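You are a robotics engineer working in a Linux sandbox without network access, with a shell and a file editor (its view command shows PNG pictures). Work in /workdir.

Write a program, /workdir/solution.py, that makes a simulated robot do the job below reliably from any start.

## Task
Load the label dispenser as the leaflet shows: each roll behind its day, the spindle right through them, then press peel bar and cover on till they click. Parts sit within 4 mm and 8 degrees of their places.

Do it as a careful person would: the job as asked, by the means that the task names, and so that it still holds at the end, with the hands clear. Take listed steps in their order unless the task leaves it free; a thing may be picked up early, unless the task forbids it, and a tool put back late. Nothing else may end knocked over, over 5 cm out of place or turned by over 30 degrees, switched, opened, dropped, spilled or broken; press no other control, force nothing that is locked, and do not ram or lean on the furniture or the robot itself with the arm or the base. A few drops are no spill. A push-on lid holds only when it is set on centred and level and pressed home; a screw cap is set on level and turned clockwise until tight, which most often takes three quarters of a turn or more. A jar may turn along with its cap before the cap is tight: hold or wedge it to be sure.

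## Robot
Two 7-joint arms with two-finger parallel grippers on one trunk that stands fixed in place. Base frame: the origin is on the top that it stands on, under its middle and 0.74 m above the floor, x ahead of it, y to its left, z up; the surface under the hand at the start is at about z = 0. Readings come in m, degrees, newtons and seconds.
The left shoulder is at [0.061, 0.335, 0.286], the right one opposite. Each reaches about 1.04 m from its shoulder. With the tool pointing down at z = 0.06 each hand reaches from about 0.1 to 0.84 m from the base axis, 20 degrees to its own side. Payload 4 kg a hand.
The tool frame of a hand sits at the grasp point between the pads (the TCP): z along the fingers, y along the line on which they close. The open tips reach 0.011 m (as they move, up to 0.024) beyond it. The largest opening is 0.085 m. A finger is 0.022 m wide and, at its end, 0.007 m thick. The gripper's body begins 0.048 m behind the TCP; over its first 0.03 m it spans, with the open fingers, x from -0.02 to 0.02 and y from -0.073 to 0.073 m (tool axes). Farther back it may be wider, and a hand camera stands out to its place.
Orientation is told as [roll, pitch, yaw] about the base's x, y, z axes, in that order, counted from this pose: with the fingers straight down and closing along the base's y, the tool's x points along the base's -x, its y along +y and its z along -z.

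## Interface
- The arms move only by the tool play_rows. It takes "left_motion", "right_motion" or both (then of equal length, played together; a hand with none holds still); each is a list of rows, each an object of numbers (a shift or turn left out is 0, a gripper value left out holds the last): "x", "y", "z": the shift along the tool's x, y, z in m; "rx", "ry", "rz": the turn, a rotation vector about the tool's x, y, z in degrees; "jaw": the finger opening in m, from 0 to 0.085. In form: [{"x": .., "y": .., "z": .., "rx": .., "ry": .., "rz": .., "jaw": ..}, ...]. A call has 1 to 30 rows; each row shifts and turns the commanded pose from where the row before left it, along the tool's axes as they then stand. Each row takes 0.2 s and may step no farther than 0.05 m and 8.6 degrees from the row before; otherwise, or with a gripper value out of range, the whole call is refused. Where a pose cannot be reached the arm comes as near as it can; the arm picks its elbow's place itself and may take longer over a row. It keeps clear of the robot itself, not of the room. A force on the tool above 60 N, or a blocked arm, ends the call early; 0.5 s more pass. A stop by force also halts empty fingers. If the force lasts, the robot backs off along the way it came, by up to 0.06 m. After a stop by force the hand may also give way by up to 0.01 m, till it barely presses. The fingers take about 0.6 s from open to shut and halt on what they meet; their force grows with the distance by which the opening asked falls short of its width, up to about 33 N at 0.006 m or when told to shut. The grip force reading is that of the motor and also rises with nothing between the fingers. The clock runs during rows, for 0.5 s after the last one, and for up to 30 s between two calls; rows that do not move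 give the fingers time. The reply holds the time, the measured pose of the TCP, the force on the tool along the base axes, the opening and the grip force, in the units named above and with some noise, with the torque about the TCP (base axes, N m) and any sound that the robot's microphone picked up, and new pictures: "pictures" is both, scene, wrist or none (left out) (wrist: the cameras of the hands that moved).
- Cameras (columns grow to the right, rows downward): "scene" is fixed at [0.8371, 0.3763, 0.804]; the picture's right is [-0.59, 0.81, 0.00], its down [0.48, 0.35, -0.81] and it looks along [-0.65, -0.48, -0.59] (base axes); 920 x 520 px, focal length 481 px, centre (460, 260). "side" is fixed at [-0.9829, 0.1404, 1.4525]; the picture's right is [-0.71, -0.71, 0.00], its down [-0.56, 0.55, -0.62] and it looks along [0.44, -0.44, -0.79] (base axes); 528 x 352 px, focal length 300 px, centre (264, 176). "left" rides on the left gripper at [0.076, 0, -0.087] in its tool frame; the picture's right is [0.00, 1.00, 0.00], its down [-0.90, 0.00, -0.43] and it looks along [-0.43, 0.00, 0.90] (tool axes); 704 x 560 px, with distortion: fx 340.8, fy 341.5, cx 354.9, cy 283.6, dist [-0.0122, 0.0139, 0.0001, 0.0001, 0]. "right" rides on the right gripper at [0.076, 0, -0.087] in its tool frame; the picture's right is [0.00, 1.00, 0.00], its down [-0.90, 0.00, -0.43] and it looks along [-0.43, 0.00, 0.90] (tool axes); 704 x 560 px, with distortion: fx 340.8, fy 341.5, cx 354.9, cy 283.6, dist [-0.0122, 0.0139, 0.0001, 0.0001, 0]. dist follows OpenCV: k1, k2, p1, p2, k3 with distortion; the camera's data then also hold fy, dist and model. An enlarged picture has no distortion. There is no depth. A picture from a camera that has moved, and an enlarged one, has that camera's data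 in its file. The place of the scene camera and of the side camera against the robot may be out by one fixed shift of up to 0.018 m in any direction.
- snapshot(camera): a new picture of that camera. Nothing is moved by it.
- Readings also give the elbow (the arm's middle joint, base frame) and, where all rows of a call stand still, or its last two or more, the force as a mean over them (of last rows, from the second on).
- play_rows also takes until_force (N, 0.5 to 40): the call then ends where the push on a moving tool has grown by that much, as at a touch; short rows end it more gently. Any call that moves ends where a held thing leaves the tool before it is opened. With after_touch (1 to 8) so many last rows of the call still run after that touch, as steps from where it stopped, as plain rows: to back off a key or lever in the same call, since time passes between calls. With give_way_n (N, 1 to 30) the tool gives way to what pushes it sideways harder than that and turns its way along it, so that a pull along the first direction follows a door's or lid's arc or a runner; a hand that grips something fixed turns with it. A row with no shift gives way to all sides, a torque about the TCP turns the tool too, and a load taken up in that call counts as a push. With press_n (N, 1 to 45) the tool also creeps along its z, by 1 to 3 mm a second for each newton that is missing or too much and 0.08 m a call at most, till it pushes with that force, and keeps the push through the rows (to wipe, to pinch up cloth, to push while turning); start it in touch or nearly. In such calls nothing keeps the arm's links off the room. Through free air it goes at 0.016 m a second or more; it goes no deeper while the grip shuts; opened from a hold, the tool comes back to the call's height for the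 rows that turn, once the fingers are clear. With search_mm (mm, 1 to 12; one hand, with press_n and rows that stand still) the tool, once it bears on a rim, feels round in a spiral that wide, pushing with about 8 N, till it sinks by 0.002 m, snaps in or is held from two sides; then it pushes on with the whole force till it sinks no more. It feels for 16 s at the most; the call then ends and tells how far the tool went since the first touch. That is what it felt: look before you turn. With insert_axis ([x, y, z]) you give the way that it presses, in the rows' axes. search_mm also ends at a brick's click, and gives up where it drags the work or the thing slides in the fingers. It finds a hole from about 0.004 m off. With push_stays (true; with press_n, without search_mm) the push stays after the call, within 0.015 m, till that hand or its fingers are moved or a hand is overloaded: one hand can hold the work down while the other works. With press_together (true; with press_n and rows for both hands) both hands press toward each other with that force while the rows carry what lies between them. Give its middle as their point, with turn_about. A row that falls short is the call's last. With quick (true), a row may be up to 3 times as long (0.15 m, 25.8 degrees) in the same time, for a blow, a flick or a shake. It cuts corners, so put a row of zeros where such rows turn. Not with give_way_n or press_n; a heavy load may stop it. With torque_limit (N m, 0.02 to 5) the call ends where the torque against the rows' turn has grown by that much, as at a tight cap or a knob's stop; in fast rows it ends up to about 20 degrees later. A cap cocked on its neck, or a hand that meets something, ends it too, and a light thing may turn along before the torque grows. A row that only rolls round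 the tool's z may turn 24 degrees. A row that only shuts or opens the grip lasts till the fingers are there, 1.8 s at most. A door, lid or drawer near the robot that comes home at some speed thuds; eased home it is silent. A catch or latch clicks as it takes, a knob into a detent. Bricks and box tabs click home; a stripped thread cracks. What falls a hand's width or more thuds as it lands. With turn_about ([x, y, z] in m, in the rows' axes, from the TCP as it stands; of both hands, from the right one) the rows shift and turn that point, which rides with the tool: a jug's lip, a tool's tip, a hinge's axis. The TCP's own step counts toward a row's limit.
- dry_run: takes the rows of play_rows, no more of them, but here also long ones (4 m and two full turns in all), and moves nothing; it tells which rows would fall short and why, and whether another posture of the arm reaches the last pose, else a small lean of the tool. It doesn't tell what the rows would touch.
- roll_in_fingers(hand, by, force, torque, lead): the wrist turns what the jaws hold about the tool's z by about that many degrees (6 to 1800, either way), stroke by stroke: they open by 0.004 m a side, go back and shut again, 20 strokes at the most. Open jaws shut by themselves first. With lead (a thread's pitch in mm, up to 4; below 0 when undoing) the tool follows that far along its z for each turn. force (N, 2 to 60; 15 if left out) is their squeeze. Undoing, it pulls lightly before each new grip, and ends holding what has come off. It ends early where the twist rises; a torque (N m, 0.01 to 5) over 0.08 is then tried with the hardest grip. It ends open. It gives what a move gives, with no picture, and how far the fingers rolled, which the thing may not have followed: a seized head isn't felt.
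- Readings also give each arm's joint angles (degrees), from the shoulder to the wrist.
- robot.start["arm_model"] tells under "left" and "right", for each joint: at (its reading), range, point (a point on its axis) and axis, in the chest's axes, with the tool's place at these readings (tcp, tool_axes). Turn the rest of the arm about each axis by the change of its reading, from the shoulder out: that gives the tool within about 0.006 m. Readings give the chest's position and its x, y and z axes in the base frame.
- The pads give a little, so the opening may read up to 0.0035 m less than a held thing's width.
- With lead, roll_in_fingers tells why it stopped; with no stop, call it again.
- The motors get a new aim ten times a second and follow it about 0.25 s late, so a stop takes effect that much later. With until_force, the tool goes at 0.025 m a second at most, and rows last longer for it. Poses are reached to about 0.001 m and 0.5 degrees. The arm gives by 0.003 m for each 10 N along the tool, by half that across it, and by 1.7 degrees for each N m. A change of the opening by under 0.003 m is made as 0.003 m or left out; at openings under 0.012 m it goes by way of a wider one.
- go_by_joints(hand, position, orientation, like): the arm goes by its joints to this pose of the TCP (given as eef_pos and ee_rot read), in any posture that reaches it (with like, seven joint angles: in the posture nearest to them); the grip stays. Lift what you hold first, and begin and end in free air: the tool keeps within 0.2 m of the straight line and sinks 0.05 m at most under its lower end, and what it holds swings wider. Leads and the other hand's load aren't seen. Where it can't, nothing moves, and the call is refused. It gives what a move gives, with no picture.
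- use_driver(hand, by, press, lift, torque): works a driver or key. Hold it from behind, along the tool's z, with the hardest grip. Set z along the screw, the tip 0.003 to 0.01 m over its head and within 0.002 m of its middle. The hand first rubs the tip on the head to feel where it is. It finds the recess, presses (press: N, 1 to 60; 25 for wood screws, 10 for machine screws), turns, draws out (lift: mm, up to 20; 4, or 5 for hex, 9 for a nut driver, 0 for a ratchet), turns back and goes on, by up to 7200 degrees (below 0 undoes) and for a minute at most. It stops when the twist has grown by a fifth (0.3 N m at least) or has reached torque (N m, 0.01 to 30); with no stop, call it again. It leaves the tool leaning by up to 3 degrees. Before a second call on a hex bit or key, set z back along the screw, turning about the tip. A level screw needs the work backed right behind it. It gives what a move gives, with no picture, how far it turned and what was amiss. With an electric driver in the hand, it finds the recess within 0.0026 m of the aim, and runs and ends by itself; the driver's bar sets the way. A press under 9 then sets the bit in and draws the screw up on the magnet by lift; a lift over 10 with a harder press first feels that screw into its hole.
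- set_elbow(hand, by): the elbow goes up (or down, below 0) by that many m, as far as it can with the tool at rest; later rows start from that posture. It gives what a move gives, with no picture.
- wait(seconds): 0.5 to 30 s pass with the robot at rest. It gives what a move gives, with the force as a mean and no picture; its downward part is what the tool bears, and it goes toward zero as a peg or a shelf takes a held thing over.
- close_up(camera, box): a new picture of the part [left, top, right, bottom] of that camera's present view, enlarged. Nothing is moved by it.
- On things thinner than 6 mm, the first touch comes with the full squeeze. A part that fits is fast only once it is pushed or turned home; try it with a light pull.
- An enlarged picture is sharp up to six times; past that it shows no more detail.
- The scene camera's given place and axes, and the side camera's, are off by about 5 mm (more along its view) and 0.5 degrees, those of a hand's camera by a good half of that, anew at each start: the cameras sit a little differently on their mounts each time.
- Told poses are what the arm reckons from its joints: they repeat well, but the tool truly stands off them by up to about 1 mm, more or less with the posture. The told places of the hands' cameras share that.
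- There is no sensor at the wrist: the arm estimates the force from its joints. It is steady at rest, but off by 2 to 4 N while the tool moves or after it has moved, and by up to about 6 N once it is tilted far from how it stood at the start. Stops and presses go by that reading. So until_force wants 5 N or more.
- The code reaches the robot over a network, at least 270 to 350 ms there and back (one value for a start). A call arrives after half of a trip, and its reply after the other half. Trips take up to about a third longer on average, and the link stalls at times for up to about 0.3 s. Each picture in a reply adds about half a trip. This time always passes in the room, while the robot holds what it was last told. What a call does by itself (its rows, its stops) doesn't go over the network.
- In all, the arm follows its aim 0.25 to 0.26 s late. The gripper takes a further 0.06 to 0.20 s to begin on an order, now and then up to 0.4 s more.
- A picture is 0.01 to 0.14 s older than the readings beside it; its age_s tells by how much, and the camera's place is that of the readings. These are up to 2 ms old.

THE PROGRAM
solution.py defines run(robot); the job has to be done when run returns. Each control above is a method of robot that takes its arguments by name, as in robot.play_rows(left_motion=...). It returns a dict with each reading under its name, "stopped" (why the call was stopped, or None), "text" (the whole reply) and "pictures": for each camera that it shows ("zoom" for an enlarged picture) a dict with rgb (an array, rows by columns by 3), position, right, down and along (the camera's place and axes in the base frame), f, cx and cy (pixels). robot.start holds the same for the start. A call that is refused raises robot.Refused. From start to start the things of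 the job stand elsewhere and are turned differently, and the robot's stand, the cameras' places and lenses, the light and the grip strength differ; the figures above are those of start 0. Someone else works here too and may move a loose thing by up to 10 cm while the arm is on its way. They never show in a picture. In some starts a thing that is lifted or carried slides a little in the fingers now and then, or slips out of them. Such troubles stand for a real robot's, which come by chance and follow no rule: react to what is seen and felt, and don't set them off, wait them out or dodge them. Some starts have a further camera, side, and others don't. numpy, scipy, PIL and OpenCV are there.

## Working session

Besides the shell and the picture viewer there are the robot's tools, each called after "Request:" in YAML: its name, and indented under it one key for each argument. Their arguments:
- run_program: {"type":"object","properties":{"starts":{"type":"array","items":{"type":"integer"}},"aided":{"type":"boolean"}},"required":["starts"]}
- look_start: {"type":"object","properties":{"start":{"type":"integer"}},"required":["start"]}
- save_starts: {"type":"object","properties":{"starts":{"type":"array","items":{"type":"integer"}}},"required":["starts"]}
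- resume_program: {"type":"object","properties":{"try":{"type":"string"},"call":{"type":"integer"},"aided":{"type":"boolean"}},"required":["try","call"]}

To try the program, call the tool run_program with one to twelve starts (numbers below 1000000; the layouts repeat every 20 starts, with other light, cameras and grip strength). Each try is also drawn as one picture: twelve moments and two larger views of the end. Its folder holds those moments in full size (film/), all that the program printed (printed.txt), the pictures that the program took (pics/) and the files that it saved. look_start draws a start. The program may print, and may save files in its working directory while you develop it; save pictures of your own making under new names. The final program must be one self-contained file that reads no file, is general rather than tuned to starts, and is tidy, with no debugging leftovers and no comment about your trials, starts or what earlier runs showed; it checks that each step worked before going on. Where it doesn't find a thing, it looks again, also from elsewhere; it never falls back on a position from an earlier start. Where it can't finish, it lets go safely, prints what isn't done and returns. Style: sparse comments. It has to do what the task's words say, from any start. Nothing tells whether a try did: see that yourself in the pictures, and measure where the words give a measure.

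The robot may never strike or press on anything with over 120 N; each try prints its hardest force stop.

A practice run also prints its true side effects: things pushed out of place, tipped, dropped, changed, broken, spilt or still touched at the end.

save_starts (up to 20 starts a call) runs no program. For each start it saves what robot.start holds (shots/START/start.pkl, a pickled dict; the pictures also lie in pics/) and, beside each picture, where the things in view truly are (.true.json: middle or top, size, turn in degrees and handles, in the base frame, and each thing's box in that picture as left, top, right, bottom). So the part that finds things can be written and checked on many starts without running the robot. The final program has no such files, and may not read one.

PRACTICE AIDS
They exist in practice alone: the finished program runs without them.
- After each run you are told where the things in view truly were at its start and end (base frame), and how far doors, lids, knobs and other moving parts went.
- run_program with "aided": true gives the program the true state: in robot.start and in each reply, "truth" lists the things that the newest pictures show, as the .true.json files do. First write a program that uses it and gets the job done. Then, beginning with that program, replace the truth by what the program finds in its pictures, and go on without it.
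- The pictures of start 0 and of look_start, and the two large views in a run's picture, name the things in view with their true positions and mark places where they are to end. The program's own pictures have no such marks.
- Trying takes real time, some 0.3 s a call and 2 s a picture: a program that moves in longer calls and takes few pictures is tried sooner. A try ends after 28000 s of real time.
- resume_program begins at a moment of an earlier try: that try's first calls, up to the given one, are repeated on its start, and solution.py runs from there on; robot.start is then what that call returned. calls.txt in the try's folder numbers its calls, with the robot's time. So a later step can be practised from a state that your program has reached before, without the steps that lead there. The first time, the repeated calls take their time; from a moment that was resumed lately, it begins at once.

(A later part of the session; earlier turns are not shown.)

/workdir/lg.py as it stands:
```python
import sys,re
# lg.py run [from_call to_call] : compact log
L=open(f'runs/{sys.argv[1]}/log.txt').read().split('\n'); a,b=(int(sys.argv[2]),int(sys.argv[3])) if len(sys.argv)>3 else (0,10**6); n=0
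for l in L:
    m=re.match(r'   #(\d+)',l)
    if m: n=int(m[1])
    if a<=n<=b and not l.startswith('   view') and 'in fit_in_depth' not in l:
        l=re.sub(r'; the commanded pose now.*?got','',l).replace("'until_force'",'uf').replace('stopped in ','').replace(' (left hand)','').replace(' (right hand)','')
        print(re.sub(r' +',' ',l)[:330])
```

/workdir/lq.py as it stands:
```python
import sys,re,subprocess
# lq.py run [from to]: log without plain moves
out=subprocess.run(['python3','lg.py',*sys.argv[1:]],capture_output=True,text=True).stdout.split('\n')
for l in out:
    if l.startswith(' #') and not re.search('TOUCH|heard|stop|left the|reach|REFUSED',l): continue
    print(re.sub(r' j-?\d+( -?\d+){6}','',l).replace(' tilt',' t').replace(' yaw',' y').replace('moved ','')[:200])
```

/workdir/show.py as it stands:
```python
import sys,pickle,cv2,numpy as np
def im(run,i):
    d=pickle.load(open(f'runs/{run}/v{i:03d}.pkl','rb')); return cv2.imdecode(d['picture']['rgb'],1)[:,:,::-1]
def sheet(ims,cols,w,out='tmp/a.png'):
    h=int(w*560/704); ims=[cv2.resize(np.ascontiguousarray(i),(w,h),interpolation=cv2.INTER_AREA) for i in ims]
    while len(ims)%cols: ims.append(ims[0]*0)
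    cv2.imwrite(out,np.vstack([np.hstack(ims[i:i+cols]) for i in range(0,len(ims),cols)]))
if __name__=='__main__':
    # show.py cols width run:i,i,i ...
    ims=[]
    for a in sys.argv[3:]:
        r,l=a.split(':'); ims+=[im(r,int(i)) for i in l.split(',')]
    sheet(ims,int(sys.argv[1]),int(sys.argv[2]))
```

Request:
run_program:
  starts: [52,54,55,57,59,60,64,72,76,78]

```text
start 52: the program ran to its end; ended at 603 s after 323 calls; force stops 0; side effects: none; picture: runs/042_start52/film.png
truly, at the start (base frame, m): label dispenser middle [0.274, 0.101, 0.032], turned 120.0 degrees; monday label roll middle [0.247, 0.36, 0.034], turned 0.0 degrees; tuesday label roll middle [0.333, 0.276, 0.034], turned 0.0 degrees; wednesday label roll middle [0.333, 0.444, 0.034], turned 0.0 degrees; thursday label roll middle [0.247, 0.304, 0.034], turned 0.0 degrees; friday label roll middle [0.333, 0.388, 0.034], turned 0.0 degrees; saturday label roll middle [0.247, 0.416, 0.034], turned 0.0 degrees; sunday label roll middle [0.333, 0.332, 0.034], turned 0.0 degrees; roll spindle middle [0.314, -0.202, 0.021], turned 180.0 degrees; peel bar middle [0.348, -0.2, 0.023], turned -90.0 degrees; dispenser cover middle [0.415, -0.2, 0.025], turned -90.0 degrees; roll board middle [0.29, 0.36, 0.007], turned -90.0 degrees; label dispenser leaflet middle [0.582, 0.04, 0.133], turned -90.0 degrees; parts rest middle [0.373, -0.2, 0.01], turned -90.0 degrees
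truly, at the end (base frame, m): label dispenser middle [0.256, 0.091, 0.032], turned -90.0 degrees; monday label roll middle [0.283, 0.181, 0.036], turned 0.0 degrees; tuesday label roll middle [0.283, 0.151, 0.035], turned 180.0 degrees; wednesday label roll middle [0.283, 0.121, 0.035], turned 180.0 degrees; thursday label roll middle [0.283, 0.09, 0.036], turned 0.0 degrees; friday label roll middle [0.283, 0.061, 0.035], turned 180.0 degrees; saturday label roll middle [0.283, 0.031, 0.036], turned 0.0 degrees; sunday label roll middle [0.283, 0.0, 0.035], turned 180.0 degrees; roll spindle middle [0.283, 0.077, 0.034], turned 180.0 degrees; peel bar middle [0.227, 0.091, 0.023], turned -90.0 degrees; dispenser cover middle [0.283, 0.091, 0.065], turned -90.0 degrees; green t-shirt middle [0.392, -0.627, 0.044], its own corners (two of the hem, then the upper outer ends) [[0.297, -0.637, 0.005], [0.402, -0.608, 0.002], [0.312, -0.757, 0.012], [0.322, -0.567, 0.001]], the middle of its top edge [0.503, -0.66, 0.005], 12% lying open; roll board middle [0.29, 0.36, 0.007], turned -90.0 degrees; parts rest middle [0.373, -0.2, 0.01], turned -90.0 degrees
truly, parts that move: brown delivery carton back wall turns from 90 (shut) to 0 (open) degrees: 178 at the start, 178 to 178 on the way, 178 at the end; brown delivery carton back bottom flap turns from 90 (shut) to 0 (open) degrees: 0 at the start, 0 to 0 on the way, 0 at the end; brown delivery carton left wall turns from 90 (shut) to 0 (open) degrees: 2 at the start, 2 to 2 on the way, 2 at the end; brown delivery carton left bottom flap turns from 90 (shut) to 0 (open) degrees: 0 at the start, 0 to 0 on the way, 0 at the end

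start 54: the program ran to its end; ended at 1142 s after 587 calls; force stops 0; side effects: none; picture: runs/042_start54/film.png
truly, at the start (base frame, m): label dispenser middle [0.259, 0.054, 0.032], turned -97.0 degrees; monday label roll middle [0.253, 0.312, 0.034], turned 4.0 degrees; tuesday label roll middle [0.345, 0.234, 0.034], turned 4.0 degrees; wednesday label roll middle [0.333, 0.402, 0.034], turned 4.0 degrees; thursday label roll middle [0.257, 0.256, 0.034], turned 4.0 degrees; friday label roll middle [0.337, 0.346, 0.034], turned 4.0 degrees; saturday label roll middle [0.249, 0.368, 0.034], turned 4.0 degrees; sunday label roll middle [0.341, 0.29, 0.034], turned 4.0 degrees; roll spindle middle [0.304, -0.284, 0.021], turned -174.0 degrees; peel bar middle [0.337, -0.279, 0.023], turned -84.0 degrees; dispenser cover middle [0.404, -0.272, 0.025], turned -84.0 degrees; label dispenser leaflet middle [0.541, 0.125, 0.133], turned -91.0 degrees; roll board middle [0.296, 0.315, 0.007], turned -86.0 degrees; parts rest middle [0.362, -0.276, 0.01], turned -84.0 degrees; rinse pipe middle [0.52, 0.4, -0.155], turned -90.0 degrees; pipe rest middle [0.52, 0.4, -0.173], turned -90.0 degrees
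truly, at the end (base frame, m): label dispenser middle [0.256, 0.03, 0.032], turned -90.0 degrees; monday label roll middle [0.284, 0.119, 0.036], turned 0.0 degrees; tuesday label roll middle [0.284, 0.089, 0.035], turned 180.0 degrees; wednesday label roll middle [0.283, 0.059, 0.035], turned 180.0 degrees; thursday label roll middle [0.283, 0.029, 0.035], turned 0.0 degrees; friday label roll middle [0.283, -0.001, 0.035], turned 180.0 degrees; saturday label roll middle [0.283, -0.031, 0.035], turned 0.0 degrees; sunday label roll middle [0.283, -0.061, 0.035], turned 180.0 degrees; roll spindle middle [0.283, 0.016, 0.034], turned 180.0 degrees; peel bar middle [0.227, 0.03, 0.023], turned -91.0 degrees; dispenser cover middle [0.251, -0.258, 0.025], turned -88.0 degrees; green t-shirt middle [0.392, -0.677, 0.044], its own corners (two of the hem, then the upper outer ends) [[0.297, -0.687, 0.005], [0.402, -0.658, 0.002], [0.312, -0.807, 0.012], [0.322, -0.617, 0.001]], the middle of its top edge [0.503, -0.71, 0.005], 12% lying open; roll board middle [0.299, 0.315, 0.007], turned -86.0 degrees; parts rest middle [0.355, -0.274, 0.01], turned -82.0 degrees; label dispenser leaflet middle [0.541, 0.125, 0.133], turned -91.0 degrees; rinse pipe middle [0.52, 0.4, -0.155], turned -90.0 degrees
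truly, parts that move: brown delivery carton back wall turns from 90 (shut) to 0 (open) degrees: 178 at the start, 178 to 178 on the way, 178 at the end; brown delivery carton back top flap turns from 90 (shut) to 0 (open) degrees: 0 at the start, 0 to 0 on the way, 0 at the end; brown delivery carton left wall turns from 90 (shut) to 0 (open) degrees: 2 at the start, 2 to 2 on the way, 2 at the end; brown delivery carton left top flap turns from 90 (shut) to 0 (open) degrees: 0 at the start, 0 to 0 on the way, 0 at the end; brown delivery carton left bottom flap turns from 90 (shut) to 0 (open) degrees: 0 at the start, 0 to 0 on the way, 0 at the end
Sunday roll: it does not go down into its bay
cover: it slipped out of the fingers
cover: it has shifted in the fingers
cover: it lies out of reach
cover: it has shifted in the fingers
cover: it lies out of reach
cover: it lies out of reach
cover: it lies out of reach
cover: it lies out of reach
Not done: cover

start 55: the program ran to its end; ended at 957 s after 500 calls; force stops 0; side effects: none; picture: runs/042_start55/film.png
truly, at the start (base frame, m): label dispenser middle [0.276, 0.034, 0.032], turned 103.0 degrees; monday label roll middle [0.248, 0.312, 0.034], turned 1.0 degrees; tuesday label roll middle [0.336, 0.23, 0.034], turned 1.0 degrees; wednesday label roll middle [0.333, 0.398, 0.034], turned 1.0 degrees; thursday label roll middle [0.249, 0.256, 0.034], turned 1.0 degrees; friday label roll middle [0.334, 0.342, 0.034], turned 1.0 degrees; saturday label roll middle [0.247, 0.368, 0.034], turned 1.0 degrees; sunday label roll middle [0.335, 0.286, 0.034], turned 1.0 degrees; roll spindle middle [0.306, -0.305, 0.021], turned 178.0 degrees; peel bar middle [0.34, -0.304, 0.023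], turned -92.0 degrees; dispenser cover middle [0.399, -0.318, 0.025], turned 92.0 degrees; label dispenser leaflet middle [0.574, 0.017, 0.133], turned -91.0 degrees; parts rest middle [0.365, -0.305, 0.01], turned -92.0 degrees; roll board middle [0.291, 0.313, 0.007], turned -89.0 degrees
truly, at the end (base frame, m): label dispenser middle [0.256, 0.032, 0.032], turned -90.0 degrees; monday label roll middle [0.283, 0.122, 0.036], turned 0.0 degrees; tuesday label roll middle [0.283, 0.092, 0.035], turned 180.0 degrees; wednesday label roll middle [0.283, 0.062, 0.035], turned 180.0 degrees; thursday label roll middle [0.283, 0.032, 0.036], turned 0.0 degrees; friday label roll middle [0.283, 0.001, 0.035], turned 180.0 degrees; saturday label roll middle [0.283, -0.027, 0.036], turned 0.0 degrees; sunday label roll middle [0.282, -0.058, 0.035], turned 180.0 degrees; roll spindle middle [0.306, -0.305, 0.021], turned 178.0 degrees; peel bar middle [0.34, -0.304, 0.023], turned -92.0 degrees; dispenser cover middle [0.399, -0.318, 0.025], turned 92.0 degrees; parts rest middle [0.365, -0.305, 0.01], turned -92.0 degrees; green t-shirt middle [0.392, -0.678, 0.044], its own corners (two of the hem, then the upper outer ends) [[0.297, -0.687, 0.005], [0.402, -0.658, 0.002], [0.311, -0.807, 0.012], [0.322, -0.618, 0.001]], the middle of its top edge [0.503, -0.71, 0.005], 12% lying open; roll board middle [0.29, 0.313, 0.007], turned -89.0 degrees; rinse pipe middle [0.52, 0.4, -0.155], turned -90.0 degrees
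solution.py:267: RuntimeWarning: Mean of empty slice.
  scale = self.scale(points.mean(0))
  ret = um.true_divide(
Friday roll: cannot convert float NaN to integer
Friday roll: cannot convert float NaN to integer
Friday roll: cannot convert float NaN to integer
Friday roll: cannot convert float NaN to integer
Friday roll: cannot convert float NaN to integer
Friday roll: cannot convert float NaN to integer
Friday roll: cannot convert float NaN to integer
Friday roll: cannot convert float NaN to integer
Not done: Friday roll, spindle, peel bar, cover

start 57: the program ran to its end; ended at 621 s after 330 calls; force stops 0; side effects: none; picture: runs/042_start57/film.png
truly, at the start (base frame, m): label dispenser middle [0.268, -0.011, 0.032], turned 7.0 degrees; monday label roll middle [0.236, 0.3, 0.034], turned 4.0 degrees; tuesday label roll middle [0.328, 0.222, 0.034], turned 4.0 degrees; wednesday label roll middle [0.317, 0.389, 0.034], turned 4.0 degrees; thursday label roll middle [0.24, 0.244, 0.034], turned 4.0 degrees; friday label roll middle [0.32, 0.333, 0.034], turned 4.0 degrees; saturday label roll middle [0.233, 0.356, 0.034], turned 4.0 degrees; sunday label roll middle [0.324, 0.278, 0.034], turned 4.0 degrees; roll spindle middle [0.307, -0.264, 0.021], turned -178.0 degrees; peel bar middle [0.341, -0.26, 0.023], turned -88.0 degrees; dispenser cover middle [0.408, -0.258, 0.025], turned -88.0 degrees; label dispenser leaflet middle [0.574, 0.042, 0.133], turned -93.0 degrees; roll board middle [0.279, 0.303, 0.007], turned -86.0 degrees; parts rest middle [0.366, -0.26, 0.01], turned -88.0 degrees; rinse pipe middle [0.52, 0.4, -0.155], turned -90.0 degrees; pipe rest middle [0.52, 0.4, -0.173], turned -90.0 degrees
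truly, at the end (base frame, m): label dispenser middle [0.256, 0.034, 0.032], turned -90.0 degrees; monday label roll middle [0.283, 0.125, 0.036], turned 0.0 degrees; tuesday label roll middle [0.283, 0.095, 0.035], turned 1.0 degrees; wednesday label roll middle [0.283, 0.064, 0.035], turned 180.0 degrees; thursday label roll middle [0.283, 0.035, 0.036], turned 0.0 degrees; friday label roll middle [0.282, 0.005, 0.035], turned 0.0 degrees; saturday label roll middle [0.282, -0.025, 0.035], turned 0.0 degrees; sunday label roll middle [0.282, -0.055, 0.035], turned 0.0 degrees; roll spindle middle [0.283, 0.02, 0.034], turned 180.0 degrees; peel bar middle [0.227, 0.034, 0.023], turned -90.0 degrees; dispenser cover middle [0.283, 0.034, 0.065], turned -90.0 degrees; green t-shirt middle [0.392, -0.678, 0.044], its own corners (two of the hem, then the upper outer ends) [[0.297, -0.687, 0.005], [0.402, -0.658, 0.002], [0.311, -0.807, 0.012], [0.322, -0.618, 0.001]], the middle of its top edge [0.503, -0.71, 0.005], 12% lying open; parts rest middle [0.366, -0.26, 0.01], turned -88.0 degrees; roll board middle [0.279, 0.303, 0.007], turned -86.0 degrees; rinse pipe middle [0.52, 0.4, -0.155], turned -90.0 degrees

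start 59: the program ran to its end; ended at 609 s after 319 calls; force stops 0; side effects: none; picture: runs/042_start59/film.png
truly, at the start (base frame, m): label dispenser middle [0.277, -0.017, 0.032], turned -123.0 degrees; monday label roll middle [0.25, 0.269, 0.034], turned -2.0 degrees; tuesday label roll middle [0.333, 0.183, 0.034], turned -2.0 degrees; wednesday label roll middle [0.339, 0.35, 0.034], turned -2.0 degrees; thursday label roll middle [0.248, 0.213, 0.034], turned -2.0 degrees; friday label roll middle [0.337, 0.294, 0.034], turned -2.0 degrees; saturday label roll middle [0.252, 0.325, 0.034], turned -2.0 degrees; sunday label roll middle [0.335, 0.238, 0.034], turned -2.0 degrees; roll spindle middle [0.316, -0.322, 0.021], turned 180.0 degrees; peel bar middle [0.35, -0.32, 0.023], turned -90.0 degrees; dispenser cover middle [0.417, -0.32, 0.025], turned -90.0 degrees; label dispenser leaflet middle [0.576, 0.068, 0.133], turned -94.0 degrees; roll board middle [0.293, 0.268, 0.007], turned -92.0 degrees; parts rest middle [0.375, -0.32, 0.01], turned -90.0 degrees
truly, at the end (base frame, m): label dispenser middle [0.256, -0.015, 0.032], turned -90.0 degrees; monday label roll middle [0.282, 0.075, 0.035], turned 0.0 degrees; tuesday label roll middle [0.282, 0.046, 0.035], turned 180.0 degrees; wednesday label roll middle [0.282, 0.014, 0.035], turned 180.0 degrees; thursday label roll middle [0.283, -0.014, 0.036], turned 0.0 degrees; friday label roll middle [0.283, -0.045, 0.035], turned 180.0 degrees; saturday label roll middle [0.283, -0.074, 0.035], turned 0.0 degrees; sunday label roll middle [0.283, -0.104, 0.035], turned 180.0 degrees; roll spindle middle [0.283, -0.029, 0.034], turned -180.0 degrees; peel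 bar middle [0.227, -0.015, 0.023], turned -90.0 degrees; dispenser cover middle [0.283, -0.015, 0.065], turned -90.0 degrees; parts rest middle [0.375, -0.32, 0.01], turned -90.0 degrees; green t-shirt middle [0.392, -0.727, 0.044], its own corners (two of the hem, then the upper outer ends) [[0.297, -0.737, 0.005], [0.402, -0.708, 0.002], [0.312, -0.857, 0.012], [0.322, -0.667, 0.001]], the middle of its top edge [0.503, -0.76, 0.005], 12% lying open; roll board middle [0.293, 0.268, 0.007], turned -92.0 degrees; label dispenser leaflet middle [0.576, 0.068, 0.133], turned -94.0 degrees; end bung middle [0.395, 0.457, -0.165], turned -180.0 degrees

start 60: the program ran to its end; ended at 641 s after 318 calls; force stops 0; side effects: none; picture: runs/042_start60/film.png
truly, at the start (base frame, m): label dispenser middle [0.28, -0.039, 0.032], turned 151.0 degrees; monday label roll middle [0.244, 0.243, 0.034], turned 7.0 degrees; tuesday label roll middle [0.339, 0.17, 0.034], turned 7.0 degrees; wednesday label roll middle [0.319, 0.336, 0.034], turned 7.0 degrees; thursday label roll middle [0.251, 0.187, 0.034], turned 7.0 degrees; friday label roll middle [0.326, 0.281, 0.034], turned 7.0 degrees; saturday label roll middle [0.237, 0.298, 0.034], turned 7.0 degrees; sunday label roll middle [0.332, 0.225, 0.034], turned 7.0 degrees; roll spindle middle [0.312, -0.322, 0.021], turned 179.0 degrees; peel bar middle [0.346, -0.32, 0.023], turned -91.0 degrees; dispenser cover middle [0.413, -0.321, 0.025], turned -91.0 degrees; parts rest middle [0.371, -0.32, 0.01], turned -91.0 degrees; label dispenser leaflet middle [0.581, -0.036, 0.133], turned -87.0 degrees; roll board middle [0.286, 0.248, 0.007], turned -83.0 degrees
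truly, at the end (base frame, m): label dispenser middle [0.255, -0.023, 0.032], turned -90.0 degrees; monday label roll middle [0.283, 0.066, 0.036], turned 0.0 degrees; tuesday label roll middle [0.282, 0.036, 0.035], turned 180.0 degrees; wednesday label roll middle [0.282, 0.006, 0.035], turned 180.0 degrees; thursday label roll middle [0.282, -0.024, 0.035], turned 0.0 degrees; friday label roll middle [0.282, -0.053, 0.035], turned 180.0 degrees; saturday label roll middle [0.282, -0.084, 0.036], turned 0.0 degrees; sunday label roll middle [0.282, -0.114, 0.035], turned 180.0 degrees; roll spindle middle [0.282, -0.037, 0.034], turned 180.0 degrees; peel bar middle [0.226, -0.023, 0.023], turned -90.0 degrees; dispenser cover middle [0.282, -0.023, 0.065], turned -90.0 degrees; parts rest middle [0.372, -0.32, 0.01], turned -91.0 degrees; green t-shirt middle [0.392, -0.728, 0.044], its own corners (two of the hem, then the upper outer ends) [[0.297, -0.737, 0.005], [0.402, -0.708, 0.002], [0.311, -0.857, 0.012], [0.322, -0.668, 0.001]], the middle of its top edge [0.503, -0.76, 0.005], 12% lying open; roll board middle [0.286, 0.248, 0.007], turned -83.0 degrees
truly, parts that move: brown delivery carton back bottom flap turns from 90 (shut) to 0 (open) degrees: 0 at the start, 0 to 0 on the way, 0 at the end; brown delivery carton left bottom flap turns from 90 (shut) to 0 (open) degrees: 0 at the start, 0 to 0 on the way, 0 at the end

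start 64: the program ran to its end; ended at 650 s after 331 calls; force stops 0; side effects: none; picture: runs/042_start64/film.png
truly, at the start (base frame, m): label dispenser middle [0.274, 0.133, 0.032], turned 149.0 degrees; monday label roll middle [0.245, 0.399, 0.034], turned -2.0 degrees; tuesday label roll middle [0.328, 0.312, 0.034], turned -2.0 degrees; wednesday label roll middle [0.334, 0.48, 0.034], turned -2.0 degrees; thursday label roll middle [0.243, 0.343, 0.034], turned -2.0 degrees; friday label roll middle [0.332, 0.424, 0.034], turned -2.0 degrees; saturday label roll middle [0.247, 0.455, 0.034], turned -2.0 degrees; sunday label roll middle [0.33, 0.368, 0.034], turned -2.0 degrees; roll spindle middle [0.308, -0.197, 0.021], turned -179.0 degrees; peel bar middle [0.343, -0.194, 0.023], turned -89.0 degrees; dispenser cover middle [0.41, -0.193, 0.025], turned -89.0 degrees; label dispenser leaflet middle [0.579, 0.061, 0.133], turned -95.0 degrees; roll board middle [0.288, 0.398, 0.007], turned -92.0 degrees; parts rest middle [0.368, -0.194, 0.01], turned -89.0 degrees
truly, at the end (base frame, m): label dispenser middle [0.256, 0.121, 0.032], turned -90.0 degrees; monday label roll middle [0.283, 0.21, 0.036], turned 0.0 degrees; tuesday label roll middle [0.283, 0.18, 0.035], turned 180.0 degrees; wednesday label roll middle [0.283, 0.15, 0.035], turned 180.0 degrees; thursday label roll middle [0.283, 0.12, 0.035], turned 0.0 degrees; friday label roll middle [0.283, 0.09, 0.035], turned 180.0 degrees; saturday label roll middle [0.283, 0.06, 0.036], turned 0.0 degrees; sunday label roll middle [0.283, 0.03, 0.035], turned 180.0 degrees; roll spindle middle [0.283, 0.107, 0.034], turned 180.0 degrees; peel bar middle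 [0.227, 0.121, 0.023], turned -90.0 degrees; dispenser cover middle [0.283, 0.121, 0.065], turned -90.0 degrees; green t-shirt middle [0.392, -0.578, 0.044], its own corners (two of the hem, then the upper outer ends) [[0.297, -0.587, 0.005], [0.402, -0.558, 0.002], [0.311, -0.707, 0.012], [0.322, -0.518, 0.001]], the middle of its top edge [0.503, -0.61, 0.005], 12% lying open; roll board middle [0.289, 0.398, 0.007], turned -92.0 degrees; parts rest middle [0.368, -0.194, 0.01], turned -89.0 degrees; rinse pipe middle [0.52, 0.5, -0.155], turned -90.0 degrees
Saturday roll: it slipped out of the fingers

start 72: the program ran to its end; ended at 651 s after 335 calls; force stops 0; side effects: none; picture: runs/042_start72/film.png
truly, at the start (base frame, m): label dispenser middle [0.274, 0.101, 0.032], turned 120.0 degrees; monday label roll middle [0.247, 0.36, 0.034], turned 0.0 degrees; tuesday label roll middle [0.333, 0.276, 0.034], turned 0.0 degrees; wednesday label roll middle [0.333, 0.444, 0.034], turned 0.0 degrees; thursday label roll middle [0.247, 0.304, 0.034], turned 0.0 degrees; friday label roll middle [0.333, 0.388, 0.034], turned 0.0 degrees; saturday label roll middle [0.247, 0.416, 0.034], turned 0.0 degrees; sunday label roll middle [0.333, 0.332, 0.034], turned 0.0 degrees; roll spindle middle [0.314, -0.202, 0.021], turned 180.0 degrees; peel bar middle [0.348, -0.2, 0.023], turned -90.0 degrees; dispenser cover middle [0.415, -0.2, 0.025], turned -90.0 degrees; label dispenser leaflet middle [0.582, 0.04, 0.133], turned -90.0 degrees; parts rest middle [0.373, -0.2, 0.01], turned -90.0 degrees; roll board middle [0.29, 0.36, 0.007], turned -90.0 degrees
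truly, at the end (base frame, m): label dispenser middle [0.255, 0.089, 0.032], turned -90.0 degrees; monday label roll middle [0.282, 0.179, 0.036], turned 0.0 degrees; tuesday label roll middle [0.282, 0.149, 0.035], turned -180.0 degrees; wednesday label roll middle [0.282, 0.12, 0.035], turned -180.0 degrees; thursday label roll middle [0.282, 0.089, 0.036], turned 0.0 degrees; friday label roll middle [0.282, 0.059, 0.035], turned -180.0 degrees; saturday label roll middle [0.282, 0.029, 0.036], turned 0.0 degrees; sunday label roll middle [0.283, 0.0, 0.035], turned -180.0 degrees; roll spindle middle [0.282, 0.076, 0.034], turned -180.0 degrees; peel bar middle [0.226, 0.089, 0.023], turned -89.0 degrees; dispenser cover middle [0.282, 0.089, 0.065], turned -90.0 degrees; green t-shirt middle [0.392, -0.627, 0.044], its own corners (two of the hem, then the upper outer ends) [[0.297, -0.637, 0.005], [0.402, -0.608, 0.002], [0.312, -0.757, 0.012], [0.322, -0.567, 0.001]], the middle of its top edge [0.503, -0.66, 0.005], 12% lying open; roll board middle [0.29, 0.36, 0.007], turned -90.0 degrees; parts rest middle [0.374, -0.2, 0.01], turned -90.0 degrees; rinse pipe middle [0.52, 0.45, -0.155], turned -90.0 degrees
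dispenser: it has been moved

start 76: the program ran to its end; ended at 586 s after 316 calls; force stops 0; side effects: none; picture: runs/042_start76/film.png
truly, at the start (base frame, m): label dispenser middle [0.251, -0.065, 0.032], turned -103.0 degrees; monday label roll middle [0.246, 0.214, 0.034], turned 2.0 degrees; tuesday label roll middle [0.335, 0.133, 0.034], turned 2.0 degrees; wednesday label roll middle [0.329, 0.301, 0.034], turned 2.0 degrees; thursday label roll middle [0.248, 0.158, 0.034], turned 2.0 degrees; friday label roll middle [0.331, 0.245, 0.034], turned 2.0 degrees; saturday label roll middle [0.244, 0.27, 0.034], turned 2.0 degrees; sunday label roll middle [0.333, 0.189, 0.034], turned 2.0 degrees; roll spindle middle [0.309, -0.399, 0.021], turned 178.0 degrees; peel bar middle [0.344, -0.398, 0.023], turned -92.0 degrees; dispenser cover middle [0.411, -0.4, 0.025], turned -92.0 degrees; label dispenser leaflet middle [0.542, 0.0, 0.133], turned -102.0 degrees; roll board middle [0.289, 0.215, 0.007], turned -88.0 degrees; parts rest middle [0.369, -0.398, 0.01], turned -92.0 degrees
truly, at the end (base frame, m): label dispenser middle [0.256, -0.07, 0.032], turned -90.0 degrees; monday label roll middle [0.283, 0.019, 0.036], turned 0.0 degrees; tuesday label roll middle [0.283, -0.011, 0.035], turned 180.0 degrees; wednesday label roll middle [0.283, -0.041, 0.035], turned 0.0 degrees; thursday label roll middle [0.283, -0.071, 0.035], turned 180.0 degrees; friday label roll middle [0.283, -0.101, 0.035], turned 180.0 degrees; saturday label roll middle [0.283, -0.131, 0.036], turned 0.0 degrees; sunday label roll middle [0.283, -0.161, 0.035], turned 180.0 degrees; roll spindle middle [0.283, -0.084, 0.034], turned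 180.0 degrees; peel bar middle [0.227, -0.07, 0.023], turned -90.0 degrees; dispenser cover middle [0.283, -0.07, 0.065], turned -90.0 degrees; parts rest middle [0.369, -0.398, 0.01], turned -92.0 degrees; roll board middle [0.289, 0.216, 0.007], turned -88.0 degrees; green t-shirt middle [0.392, -0.778, 0.044], its own corners (two of the hem, then the upper outer ends) [[0.297, -0.787, 0.005], [0.402, -0.758, 0.002], [0.311, -0.907, 0.012], [0.322, -0.718, 0.001]], the middle of its top edge [0.503, -0.81, 0.005], 12% lying open

start 78: the program ran to its end; ended at 698 s after 371 calls; force stops 0; side effects: none; picture: runs/042_start78/film.png
truly, at the start (base frame, m): label dispenser middle [0.257, 0.055, 0.032], turned -136.0 degrees; monday label roll middle [0.245, 0.306, 0.034], turned 1.0 degrees; tuesday label roll middle [0.332, 0.224, 0.034], turned 1.0 degrees; wednesday label roll middle [0.329, 0.392, 0.034], turned 1.0 degrees; thursday label roll middle [0.245, 0.25, 0.034], turned 1.0 degrees; friday label roll middle [0.33, 0.336, 0.034], turned 1.0 degrees; saturday label roll middle [0.244, 0.362, 0.034], turned 1.0 degrees; sunday label roll middle [0.331, 0.28, 0.034], turned 1.0 degrees; roll spindle middle [0.316, -0.272, 0.021], turned 180.0 degrees; peel bar middle [0.35, -0.27, 0.023], turned -90.0 degrees; dispenser cover middle [0.417, -0.27, 0.025], turned -90.0 degrees; label dispenser leaflet middle [0.571, 0.118, 0.133], turned -97.0 degrees; parts rest middle [0.375, -0.27, 0.01], turned -90.0 degrees; roll board middle [0.288, 0.307, 0.007], turned -89.0 degrees
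truly, at the end (base frame, m): label dispenser middle [0.253, 0.03, 0.032], turned -89.0 degrees; monday label roll middle [0.278, 0.121, 0.035], turned 1.0 degrees; tuesday label roll middle [0.278, 0.091, 0.035], turned 1.0 degrees; wednesday label roll middle [0.279, 0.061, 0.035], turned -179.0 degrees; thursday label roll middle [0.28, 0.031, 0.036], turned 1.0 degrees; friday label roll middle [0.28, 0.001, 0.035], turned -179.0 degrees; saturday label roll middle [0.281, -0.029, 0.035], turned 1.0 degrees; sunday label roll middle [0.282, -0.059, 0.035], turned -179.0 degrees; roll spindle middle [0.28, 0.016, 0.034], turned -179.0 degrees; peel bar middle [0.224, 0.029, 0.023], turned -89.0 degrees; dispenser cover middle [0.28, 0.03, 0.065], turned -89.0 degrees; green t-shirt middle [0.392, -0.678, 0.044], its own corners (two of the hem, then the upper outer ends) [[0.297, -0.687, 0.005], [0.402, -0.658, 0.002], [0.311, -0.807, 0.012], [0.322, -0.618, 0.001]], the middle of its top edge [0.503, -0.71, 0.005], 12% lying open; parts rest middle [0.375, -0.27, 0.01], turned -90.0 degrees; roll board middle [0.288, 0.307, 0.007], turned -89.0 degrees; label dispenser leaflet middle [0.571, 0.118, 0.133], turned -97.0 degrees
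Thursday roll: it slipped out of the fingers
peel bar: the right arm did not get there
```

```bash
cd /workdir && python3 lq.py 042_start55 | grep -n -E "sits|PRINT|Friday" | head -40; grep -n "view " runs/042_start55/log.txt | sed -n '55,70p' | tr '\n' ' '
```

```text
15:fit Monday roll in sits v[21]: [283.6 122.6 35.7] y -91.50 t -0.26 q=0.60 [-0.8 1.5 0.4 0. 0.3 -1.5]
24:fit Tuesday roll in sits v[27]: [281.8 92.2 35.6] y -89.87 t 0.40 q=0.86 [-0.3 -0.2 0.4 0. -0.4 0.1]
33:fit Wednesday roll in sits v[33]: [282.4 62.3 35.6] y -90.41 t -0.11 q=0.77 [-0.4 0.4 0.4 0. 0.1 -0.4]
42:fit Thursday roll in sits v[39]: [283.3 32.8 35.7] y -90.65 t -0.44 q=0.74 [-0.9 1.2 0.5 0. 0.4 -0.7]
43:fit Friday roll in inspect v[40]: [332.9 341.8 35. ] y 91.11 t 0.31 q=0.87 [-1.2 -0.1 2.5 -0. 0.2 0. ]
44:fit Friday roll in inspect v[40, 41]: [332.9 342.1 34.4] y 91.09 t 0.17 rolled 0 q=0.84
45:fit Friday roll in grasp v[42]: [333.1 341.9 34.8] y -88.87 t -0.15 q=0.88 [0.2 0.2 0.4 0. 0.2 0. ]
46:fit Friday roll in grasp v[43]: [333. 341.6 34.5] y -88.96 t -0.17 q=0.86 [ 0.3 -0.1 -0.4 0. 0. -0.1]
47:fit Friday roll in check_hold v[44]: [282.1 1.4 97.3] y -89.10 t 0.06 slid [ 1.1 -0.2 -0.6 0. 0. 0.7]
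50:fit Friday roll in sits v[45]: [282.5 2.7 35.7] y -90.16 t -0.04 q=0.70 [-0.6 0.8 0.6 0. 0. -0.2]
59:fit Saturday roll in sits v[51]: [283.3 -27.1 35.8] y -89.95 t 0.24 q=0.72 [-0.8 1.3 0.7 0. -0.2 -0. ]
67:fit Sunday roll in sits v[57]: [280. -57.2 35.3] y -91.03 t 0.08 q=0.72 [-0.8 -2.1 0.2 -0. -0.1 -1. ]
69:fit Monday roll in sits v[58]: [283.1 123.2 35.6] y -91.40 t -0.87 q=0.60 [-1.2 1.5 0.4 0. 0.9 -1.4]
70:fit Tuesday roll in sits v[58]: [281.4 92.4 35.6] y -89.77 t 0.17 q=0.83 [-0.4 -0.3 0.4 0. -0.2 0.2]
71:fit Wednesday roll in sits v[58]: [282.1 62.4 35.7] y -90.48 t -0.14 q=0.75 [-0.4 0.5 0.4 0. 0.1 -0.5]
72:fit Thursday roll in sits v[58]: [282.9 32.9 35.7] y -90.66 t -0.57 q=0.76 [-0.9 1.2 0.5 0. 0.6 -0.7]
73:fit Friday roll in sits v[58]: [285.2 2.6 35.9] y -90.64 t -0.18 q=0.67 [-0.6 3.5 0.6 0. 0.2 -0.7]
74:fit Saturday roll in sits v[58]: [283. -27.2 35.9] y -89.84 t 0.13 q=0.72 [-0.8 1.3 0.6 0. -0.1 0.1]
75:fit Sunday roll in sits v[58]: [279.7 -57.3 35.4] y -91.09 t -0.02 q=0.72 [-0.7 -2. 0.2 0. 0. -1.1]
76:fit Friday roll in inspect v[59]: [283.2 7.8 29.1] y -91.12 t -4.13 q=0.70 [-5.9 1.3 -5.9 0. 4.1 -1.1]
77:fit Friday roll in inspect v[59, 60]: [283.6 2.9 35. ] y -90.56 t -1.04 rolled 0 q=0.64
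78:fit Friday roll in inspect v[62]: [282.8 8. 29.2] y 89.09 t 4.33 q=0.66 [ 3.7 1.2 -1.3 -0. -3.7 0.6]
79:fit Friday roll in inspect v[62, 63]: [283.7 2.6 35.4] y 89.54 t 0.49 rolled 0 q=0.65
80:fit Friday roll in inspect v[65]: [282.7 8.5 28.5] y 89.14 t 4.63 q=0.68 [ 3.6 0.2 -0.4 -0. -3.8 0.3]
81:fit Friday roll in inspect v[65, 66]: [282.1 2.5 35.6] y 89.74 t 0.60 rolled 0 q=0.67
82:fit Friday roll in grasp v[71]: [282.1 1.7 36.1] y -90.19 t -0.02 q=0.75 [ 0.8 -0. 0.5 0. 0. 0.1]
83:fit Friday roll in grasp v[72]: [282.5 1.7 35.2] y -90.65 t -0.03 q=0.67 [-0. 0.4 -0.9 -0. 0. -0.5]
84:PRINT Friday roll: cannot convert float NaN to integer
86:fit Friday roll in inspect v[75]: [282.9 7.3 28.7] y -90.96 t -4.28 q=0.73 [-5.6 0.4 -6.5 -0. 4.2 -0.3]
87:fit Friday roll in inspect v[75, 76]: [281.8 1.9 35.1] y -89.97 t -0.75 rolled 0 q=0.66
88:fit Friday roll in inspect v[78]: [282.9 7.3 28.9] y 89.12 t 4.41 q=0.68 [ 4.1 1.1 -1.4 0. -4.5 0.6]
89:fit Friday roll in inspect v[78, 79]: [283.7 1.9 35. ] y 89.52 t 0.57 rolled 0 q=0.65
90:fit Friday roll in inspect v[81]: [282.8 7.3 28.9] y 89.04 t 4.39 q=0.68 [ 3.6 0.2 -0.1 -0. -3.9 0.1]
91:fit Friday roll in inspect v[81, 82]: [283.7 1.7 35.2] y 89.48 t 0.55 rolled 0 q=0.65
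92:fit Friday roll in grasp v[87]: [281.9 0.9 36. ] y -90.11 t -0.03 q=0.75 [ 1. 0.1 0.9 0. 0. -0.1]
93:fit Friday roll in grasp v[88]: [282.7 1.2 35.1] y -90.36 t -0.04 q=0.63 [-0.3 0.8 -0.8 -0. 0. -0.2]
94:PRINT Friday roll: cannot convert float NaN to integer
98:fit Friday roll in inspect v[91]: [283. 6.1 29.6] y -91.02 t -3.87 q=0.68 [-4.9 0.2 -5.6 -0. 3.8 -0.7]
99:fit Friday roll in inspect v[91, 92]: [282. 1.5 35.2] y -89.99 t -0.94 rolled 0 q=0.73
100:fit Friday roll in grasp v[93]: [2.82e+02 2.00e-01 3.60e+01] y -89.93 t -0.03 q=0.68 [1.2 0. 0.8 0. 0. 0.1]
249:   view 55 (call 192) 255:   view 56 (call 197) 264:   view 57 (call 204) 268:   view 58 (call 206) 278:   view 59 (call 208) 281:   view 60 (call 210) 284:   view 61 (call 212) 286:   view 62 (call 214) 289:   view 63 (call 216) 292:   view 64 (call 218) 294:   view 65 (call 220) 297:   view 66 (call 222) 300:   view 67 (call 224) 302:   view 68 (call 226) 304:   view 69 (call 228) 306:   view 70 (call 230) 
```

```bash
cd /workdir && python3 lg.py 042_start54 | awk '/fit cover/{p=1} p' | sed -E 's/ j-?[0-9]+( -?[0-9]+){6}//' | cut -c1-150 | grep -v "dispenser in" | head -100
```

```text
fit cover in inspect v[83]: [ 404.9 -269.3 35.4] yaw -84.31 tilt -0.00 q=1.00 moved [ 0.1 0.2 0.5 -0. -0. -0.4]
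 #312 t=589 r [ 405.3 -302.7 192.2] [0.4, 25.4, -89.8] F[-0.5, 0.6, 0.1] w85.1 
 #313 t=591 r [ 405.5 -302.9 192.2] [-0.2, 25.7, -90.0] F[-2.7, 1.5, -0.1] w85.1 
fit cover in inspect v[83, 84]: [ 405.1 -270.5 33.3] yaw -84.16 tilt 1.32 rolled 0 q=1.00
 #315 t=595 r [ 405.1 -270.5 100.3] [0.1, 0.3, -84.4] F[-0.5, 1.5, 0.7] w77.3 
 #316 t=597 r [ 404.5 -270.4 66. ] [0.1, 0.3, -84.4] {uf: 7} F[-1.8, 1.6, 0.6] w77.3 
fit cover in grasp v[85]: [ 404.9 -269.8 35.6] yaw -84.22 tilt 0.02 q=0.97 moved [-0.7 -0.1 2.3 -0. -0. -0.1]
 #318 t=600 r [ 405.5 -270.2 28.1] [0.1, 0.3, -84.4] {uf: 7} F[-2.2, 1.2, 1.1] w77.3 
fit cover in grasp v[86]: [ 404.8 -269.7 35.4] yaw -84.24 tilt 0.03 q=1.00 moved [-0.1 -0.1 -0.2 -0. -0. -0. ]
 #320 t=602 r [ 405.3 -269.8 28.6] [0.1, -0.1, -84.4] F[-0.1, 0.8, 2.1] w62.8 
 #321 t=604 r [ 405.9 -270.2 40.3] [0.2, -0.1, -84.4] F[1.4, 0.9, -0.4] w62.8 
 #322 t=606 r [ 405.1 -269.9 91.1] [0.1, -0.1, -84.4] F[-0.7, 0.8, 0.8] w62.8 
 #323 t=606 r [ 405.9 -270.1 98.9] [0.2, -0.1, -84.4] F[-0.5, 1.5, -1.7] w62.8 
 #324 t=609 r [ 281.6 -270.1 98.4] [0.1, 0.3, -90.3] F[-0.4, 1.9, -0.2] w62.8 
 #325 t=611 r [ 281.6 -213.8 98.1] [0.1, 0.2, -90.4] F[-0.4, 2.6, 0.6] w0.0 row 4: the held thing left the tool (measured)
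PRINT cover: it slipped out of the fingers
 #326 t=612 r [ 281.6 -213.2 140.4] [-0.5, -0.3, -90.3] F[-1.3, -0.6, -0.2] w0.0 
 #327 t=615 r [235.6 12.8 173.7] [-0.2, 20.2, -90.0] F[-0.2, 2.0, 0.4] w85.1 
 #329 t=618 r [ 292.6 -156.9 183.3] [-3.6, -4.2, -89.5] F[1.4, 1.9, 1.7] w85.1 
fit cover in inspect v[88]: [ 281.6 -213.3 33.3] yaw -90.24 tilt 0.13 q=0.00 moved [0. 0. 0. 0. 0. 0.]
 #331 t=621 r [ 298.4 -267.3 193.1] [-13.8, 19.7, -95.3] F[-0.8, 1.0, 1.3] w85.1 
fit cover in inspect v[88, 89]: [ 258.7 -253.9 33.5] yaw -89.88 tilt 2.47 rolled 0 q=0.66
fit cover in inspect v[88, 89]: None rolled 180 q=0.00
 #333 t=628 r [ 332.3 -152.8 263.7] [-11.4, 4.2, -91.4] F[-2.2, 1.3, 0.0] w85.1 
 #335 t=630 r [ 282.1 -191.3 182.2] [-8.2, -5.6, -89.5] F[-0.7, 1.3, 1.8] w85.1 
fit cover in inspect v[91]: [ 259. -250.8 38.3] yaw -90.94 tilt -1.27 q=0.43 moved [-1.2 -0.5 3.1 -0. 0.7 -1.1]
 #337 t=633 r [ 297.1 -269.4 192.7] [-13.2, 19.9, -95.0] F[-0.8, 0.0, 1.1] w85.1 
fit cover in inspect v[91, 92]: [ 258.9 -253.9 33.1] yaw -90.66 tilt 2.73 rolled 0 q=0.66
fit cover in inspect v[91, 92]: None rolled 180 q=0.00
 #339 t=640 r [283.1 -58.1 189.1] [-0.2, -2.4, -89.8] F[-1.5, 0.6, 2.3] w85.1 
fit cover in inspect v[93]: [ 282.9 -110.1 37.5] yaw -90.05 tilt 0.06 q=0.00 moved [0. 0. 0. 0. 0. 0.]
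 #341 t=643 r [330.1 -94.6 267.6] [-7.0, 5.3, -90.7] F[-0.6, 1.0, 0.4] w85.1 
 #343 t=645 r [ 284. -189. 184.8] [-8.6, -5.8, -89.1] F[0.4, 2.5, 3.2] w85.1 
fit cover in inspect v[95]: [ 258.9 -250.3 38.9] yaw -91.03 tilt -1.33 q=0.45 moved [-0.1 -0.7 0.7 -0. 0.9 -0.6]
 #345 t=648 r [ 298. -267.7 193.8] [-13.8, 19.5, -95.1] F[-1.3, 1.1, 0.7] w85.1 
fit cover in inspect v[95, 96]: [ 258.7 -253.9 33.3] yaw -90.02 tilt 2.63 rolled 0 q=0.64
fit cover in inspect v[95, 96]: None rolled 180 q=0.00
 #347 t=656 r [233.5 59.1 187.4] [0.0, -2.8, -90.0] F[0.9, 1.2, 0.1] w85.1 
fit cover in inspect v[97]: [236.8 9.9 37.4] yaw -90.38 tilt 0.08 q=0.27 moved [-2.9 3. 1.2 0. -0.1 -0.3]
 #349 t=660 r [ 357.4 -260. 267.1] [-12.9, 8.4, -92.0] F[-0.2, 0.8, 0.5] w85.1 
 #351 t=664 r [241.9 -61.7 255.5] [-9.7, -2.1, -90.7] F[-0.8, 2.6, 2.6] w85.1 
 #353 t=667 r [ 294.9 -247.3 252.4] [-22.2, 5.0, -92.8] F[-0.2, 0.8, 3.9] w85.1 
 #355 t=670 r [ 419.7 -116.1 273. ] [-0.2, 10.3, -89.7] F[-0.7, 0.7, -1.3] w85.1 
 #357 t=673 r [285.6 -61.5 194.5] [-0.1, -2.5, -90.1] F[0.4, 0.0, 0.4] w85.1 
fit cover in inspect v[102]: [ 285.9 -112.5 42.6] yaw -89.83 tilt 0.20 q=0.00 moved [0. 0. 0. 0. 0. 0.]
 #359 t=677 r [ 300.8 -258.5 199. ] [-14.5, 18.7, -95.4] F[-0.9, 2.1, 0.9] w85.1 
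fit cover in inspect v[102, 103]: [ 259. -253.7 34.8] yaw -89.30 tilt 6.20 rolled 0 q=0.68
fit cover in inspect v[102, 103]: None rolled 180 q=0.00
 #361 t=682 r [ 258.7 -205.5 99.5] [0.0, -16.5, -89.2] F[1.6, 2.9, -1.1] w77.3 
 #362 t=685 r [ 258.7 -214.8 62.7] [-0.1, -16.5, -89.2] {uf: 7} F[1.4, 1.0, 0.3] w77.3 
fit cover in grasp v[104]: [ 256.6 -256.5 31.5] yaw -89.16 tilt 6.17 q=0.42 moved [ 2.4 -2.4 -3.6 -0. 0. 0.1]
 #364 t=688 r [ 256.9 -228.7 23.9] [0.1, -16.5, -89.3] {uf: 7} F[-0.6, -0.9, 3.8] w77.5 row 6: TOUCH
fit cover in grasp v[105]: [ 257.2 -257.9 31.6] yaw -90.67 tilt 6.13 q=0.46 moved [ 1.4 0.6 -0. 0. 0. -1.5]
 #366 t=691 r [ 258.2 -226.5 27.2] [0.9, -16.2, -89.6] F[1.2, -0.4, 12.3] w65.5 
 #367 t=692 r [ 256.1 -228. 34.9] [0.1, -16.4, -89.3] F[0.7, 0.0, 1.0] w65.5 
 #368 t=694 r [ 256. -228.3 102.4] [-0.2, -16.3, -89.2] F[0.9, 2.5, -0.3] w65.5 
 #369 t=696 r [ 281.5 -228. 101.6] [0.0, -10.6, -88.8] F[-1.1, 0.4, -0.3] w65.5 
 #370 t=699 r [282.4 60. 101.4] [0.2, -10.8, -88.8] F[0.2, -0.8, 2.5] w65.5 
PRINT cover: it has shifted in the fingers
 #372 t=704 r [282. 61.6 114.6] [0.3, -10.1, -88.8] F[-0.9, 1.5, -0.7] w65.5 
 #373 t=708 r [ 257.3 -228.2 115.1] [0.3, -16.5, -89.1] F[-0.8, -0.5, 0.4] w65.5 
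 #374 t=713 r [ 257.6 -228. 27.8] [0.2, -16.5, -89.1] {uf: 7} F[-0.4, 0.9, 1.4] w65.5 row 19: TOUCH
 #375 t=714 r [ 257.8 -227.5 27.8] [0.4, -16.4, -89.1] {uf: 7} F[-1.3, 1.0, 2.1] w65.5 row 2: TOUCH
 #376 t=715 r [ 256.9 -227.6 27.6] [-0.1, -16.5, -89.0] F[0.8, 2.4, 0.8] w73.1 
 #377 t=717 r [ 257.9 -228. 39.4] [-0.1, -16.4, -89.0] F[0.3, 1.1, -1.0] w73.1 
 #378 t=718 r [ 257.2 -228.3 102.8] [0.0, -16.4, -89.0] F[-0.9, 0.3, 0.9] w73.1 
 #379 t=720 r [ 257.2 -228.1 139.3] [0.0, -16.4, -88.9] F[-0.9, 0.5, -1.8] w73.1 
 #380 t=723 r [237. 12.6 173.6] [-0.1, 20.4, -90.2] F[-0.7, 1.6, 0.2] w85.1 
 #382 t=726 r [ 282.9 -199.3 178.4] [-8.4, -5.1, -89.6] F[-1.2, 1.5, 0.2] w85.1 
fit cover in inspect v[108]: [ 252.4 -257.3 29.8] yaw -90.40 tilt 5.69 q=0.50 moved [-0.7 -4.8 -1.8 -0. 0.4 0.3]
 #384 t=729 r [ 292.8 -270.4 191. ] [-13.8, 19.5, -95.4] F[-1.5, 2.5, 0.7] w85.1 
fit cover in inspect v[108, 109]: [ 253.6 -255.3 33.7] yaw -88.92 tilt 0.36 rolled 0 q=0.66
fit cover in inspect v[108, 109]: None rolled 180 q=0.00
 #386 t=734 r [ 324.6 -200. 260.3] [-15.7, 4.5, -92.1] F[0.0, 1.5, 3.4] w85.1 
 #388 t=737 r [ 278.4 -192.7 180.7] [-8.6, -5.5, -89.2] F[0.4, -0.7, 2.1] w85.1 
fit cover in inspect v[111]: [ 253.7 -252.5 37.5] yaw -90.17 tilt -0.93 q=0.50 moved [-1.9 0. 3.5 0. 0.6 -1.5]
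 #390 t=740 r [ 293.5 -269.9 191.4] [-13.7, 19.6, -95.2] F[-2.4, 1.1, 0.3] w85.1 
fit cover in inspect v[111, 112]: [ 253.8 -255.2 33.2] yaw -88.88 tilt 2.13 rolled 0 q=0.67
fit cover in inspect v[111, 112]: None rolled 180 q=0.00
 #392 t=747 r [284.1 -33.6 193. ] [0.0, -2.7, -89.9] F[-0.6, 2.4, 1.1] w85.1 
fit cover in inspect v[113]: [283.4 -83.2 38.6] yaw -88.06 tilt -0.01 q=0.24 moved [-2.2 -0.6 -2.5 0. 0. 2.4]
 #394 t=750 r [282.1 23.9 176.8] [-0.2, 25.4, -89.9] F[-0.7, 1.5, -0.2] w85.1 
 #395 t=752 r [281.5 25. 176.3] [0.1, 25.5, -89.7] F[0.3, 2.1, -2.1] w85.1 
fit cover in inspect v[113, 114]: [284. 57.3 61. ] yaw 177.81 tilt 46.73 rolled 0 q=0.61
fit cover in inspect v[113, 114]: [278.5 58.5 -9.7] yaw 180.00 tilt 0.00 rolled 180 q=0.38
 #397 t=761 r [ 356.7 -260.6 266.5] [-13.0, 8.9, -92.3] F[-0.2, 1.2, -0.4] w85.1 
 #399 t=763 r [ 278.6 -193.8 179.9] [-8.6, -5.8, -89.6] F[0.8, 2.1, 0.0] w85.1 
fit cover in inspect v[116]: [ 253.7 -253.3 36.4] yaw -90.69 tilt -0.47 q=0.49 moved [-1.6 -0.4 2.9 0. 0.6 -2.1]
 #401 t=766 r [ 293.2 -270.7 191.2] [-13.8, 19.8, -95.4] F[-1.9, 2.1, -0.5] w85.1 
fit cover in inspect v[116, 117]: [ 253.8 -255.4 33.1] yaw -88.84 tilt 1.66 rolled 0 q=0.67
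fit cover in inspect v[116, 117]: None rolled 180 q=0.00
 #403 t=773 r [ 294.7 -246. 251.8] [-21.7, 5.2, -93.2] F[-1.3, 2.6, 0.3] w85.1 
 #405 t=776 r [330.1 -93.3 267.5] [-6.8, 5.3, -91.1] F[-0.6, 1.1, -0.4] w85.1 
 #407 t=780 r [235.7 60.2 191.1] [-0.1, -2.5, -89.9] F[0.0, -0.2, 1.5] w85.1 
fit cover in inspect v[120]: [237.2 11.5 39.9] yaw -90.19 tilt -0.01 q=0.27 moved [-3. 1.6 0.4 -0. -0.1 -0.1]
 #409 t=782 r [242.3 -63.5 256.8] [-9.8, -2.2, -90.7] F[-2.1, 1.5, 0.1] w85.1 
 #411 t=786 r [ 426.5 -266.8 273.3] [-1.7, 10.2, -90.3] F[-0.1, 0.7, 0.6] w85.1 
PRINT cover: it lies out of reach
 #413 t=790 r [236.7 12.3 174. ] [-0.2, 20.4, -90.4] F[-0.4, 1.0, -0.8] w85.1 
 #415 t=794 r [ 279.1 -194.2 180.8] [-8.5, -5.8, -89.6] F[1.3, 1.8, 0.0] w85.1 
```

```bash
cd /workdir && python3 show.py 3 560 042_start54:88,89,91,104,105,106 042_start55:58,60,72
```

```text
(no output)
```

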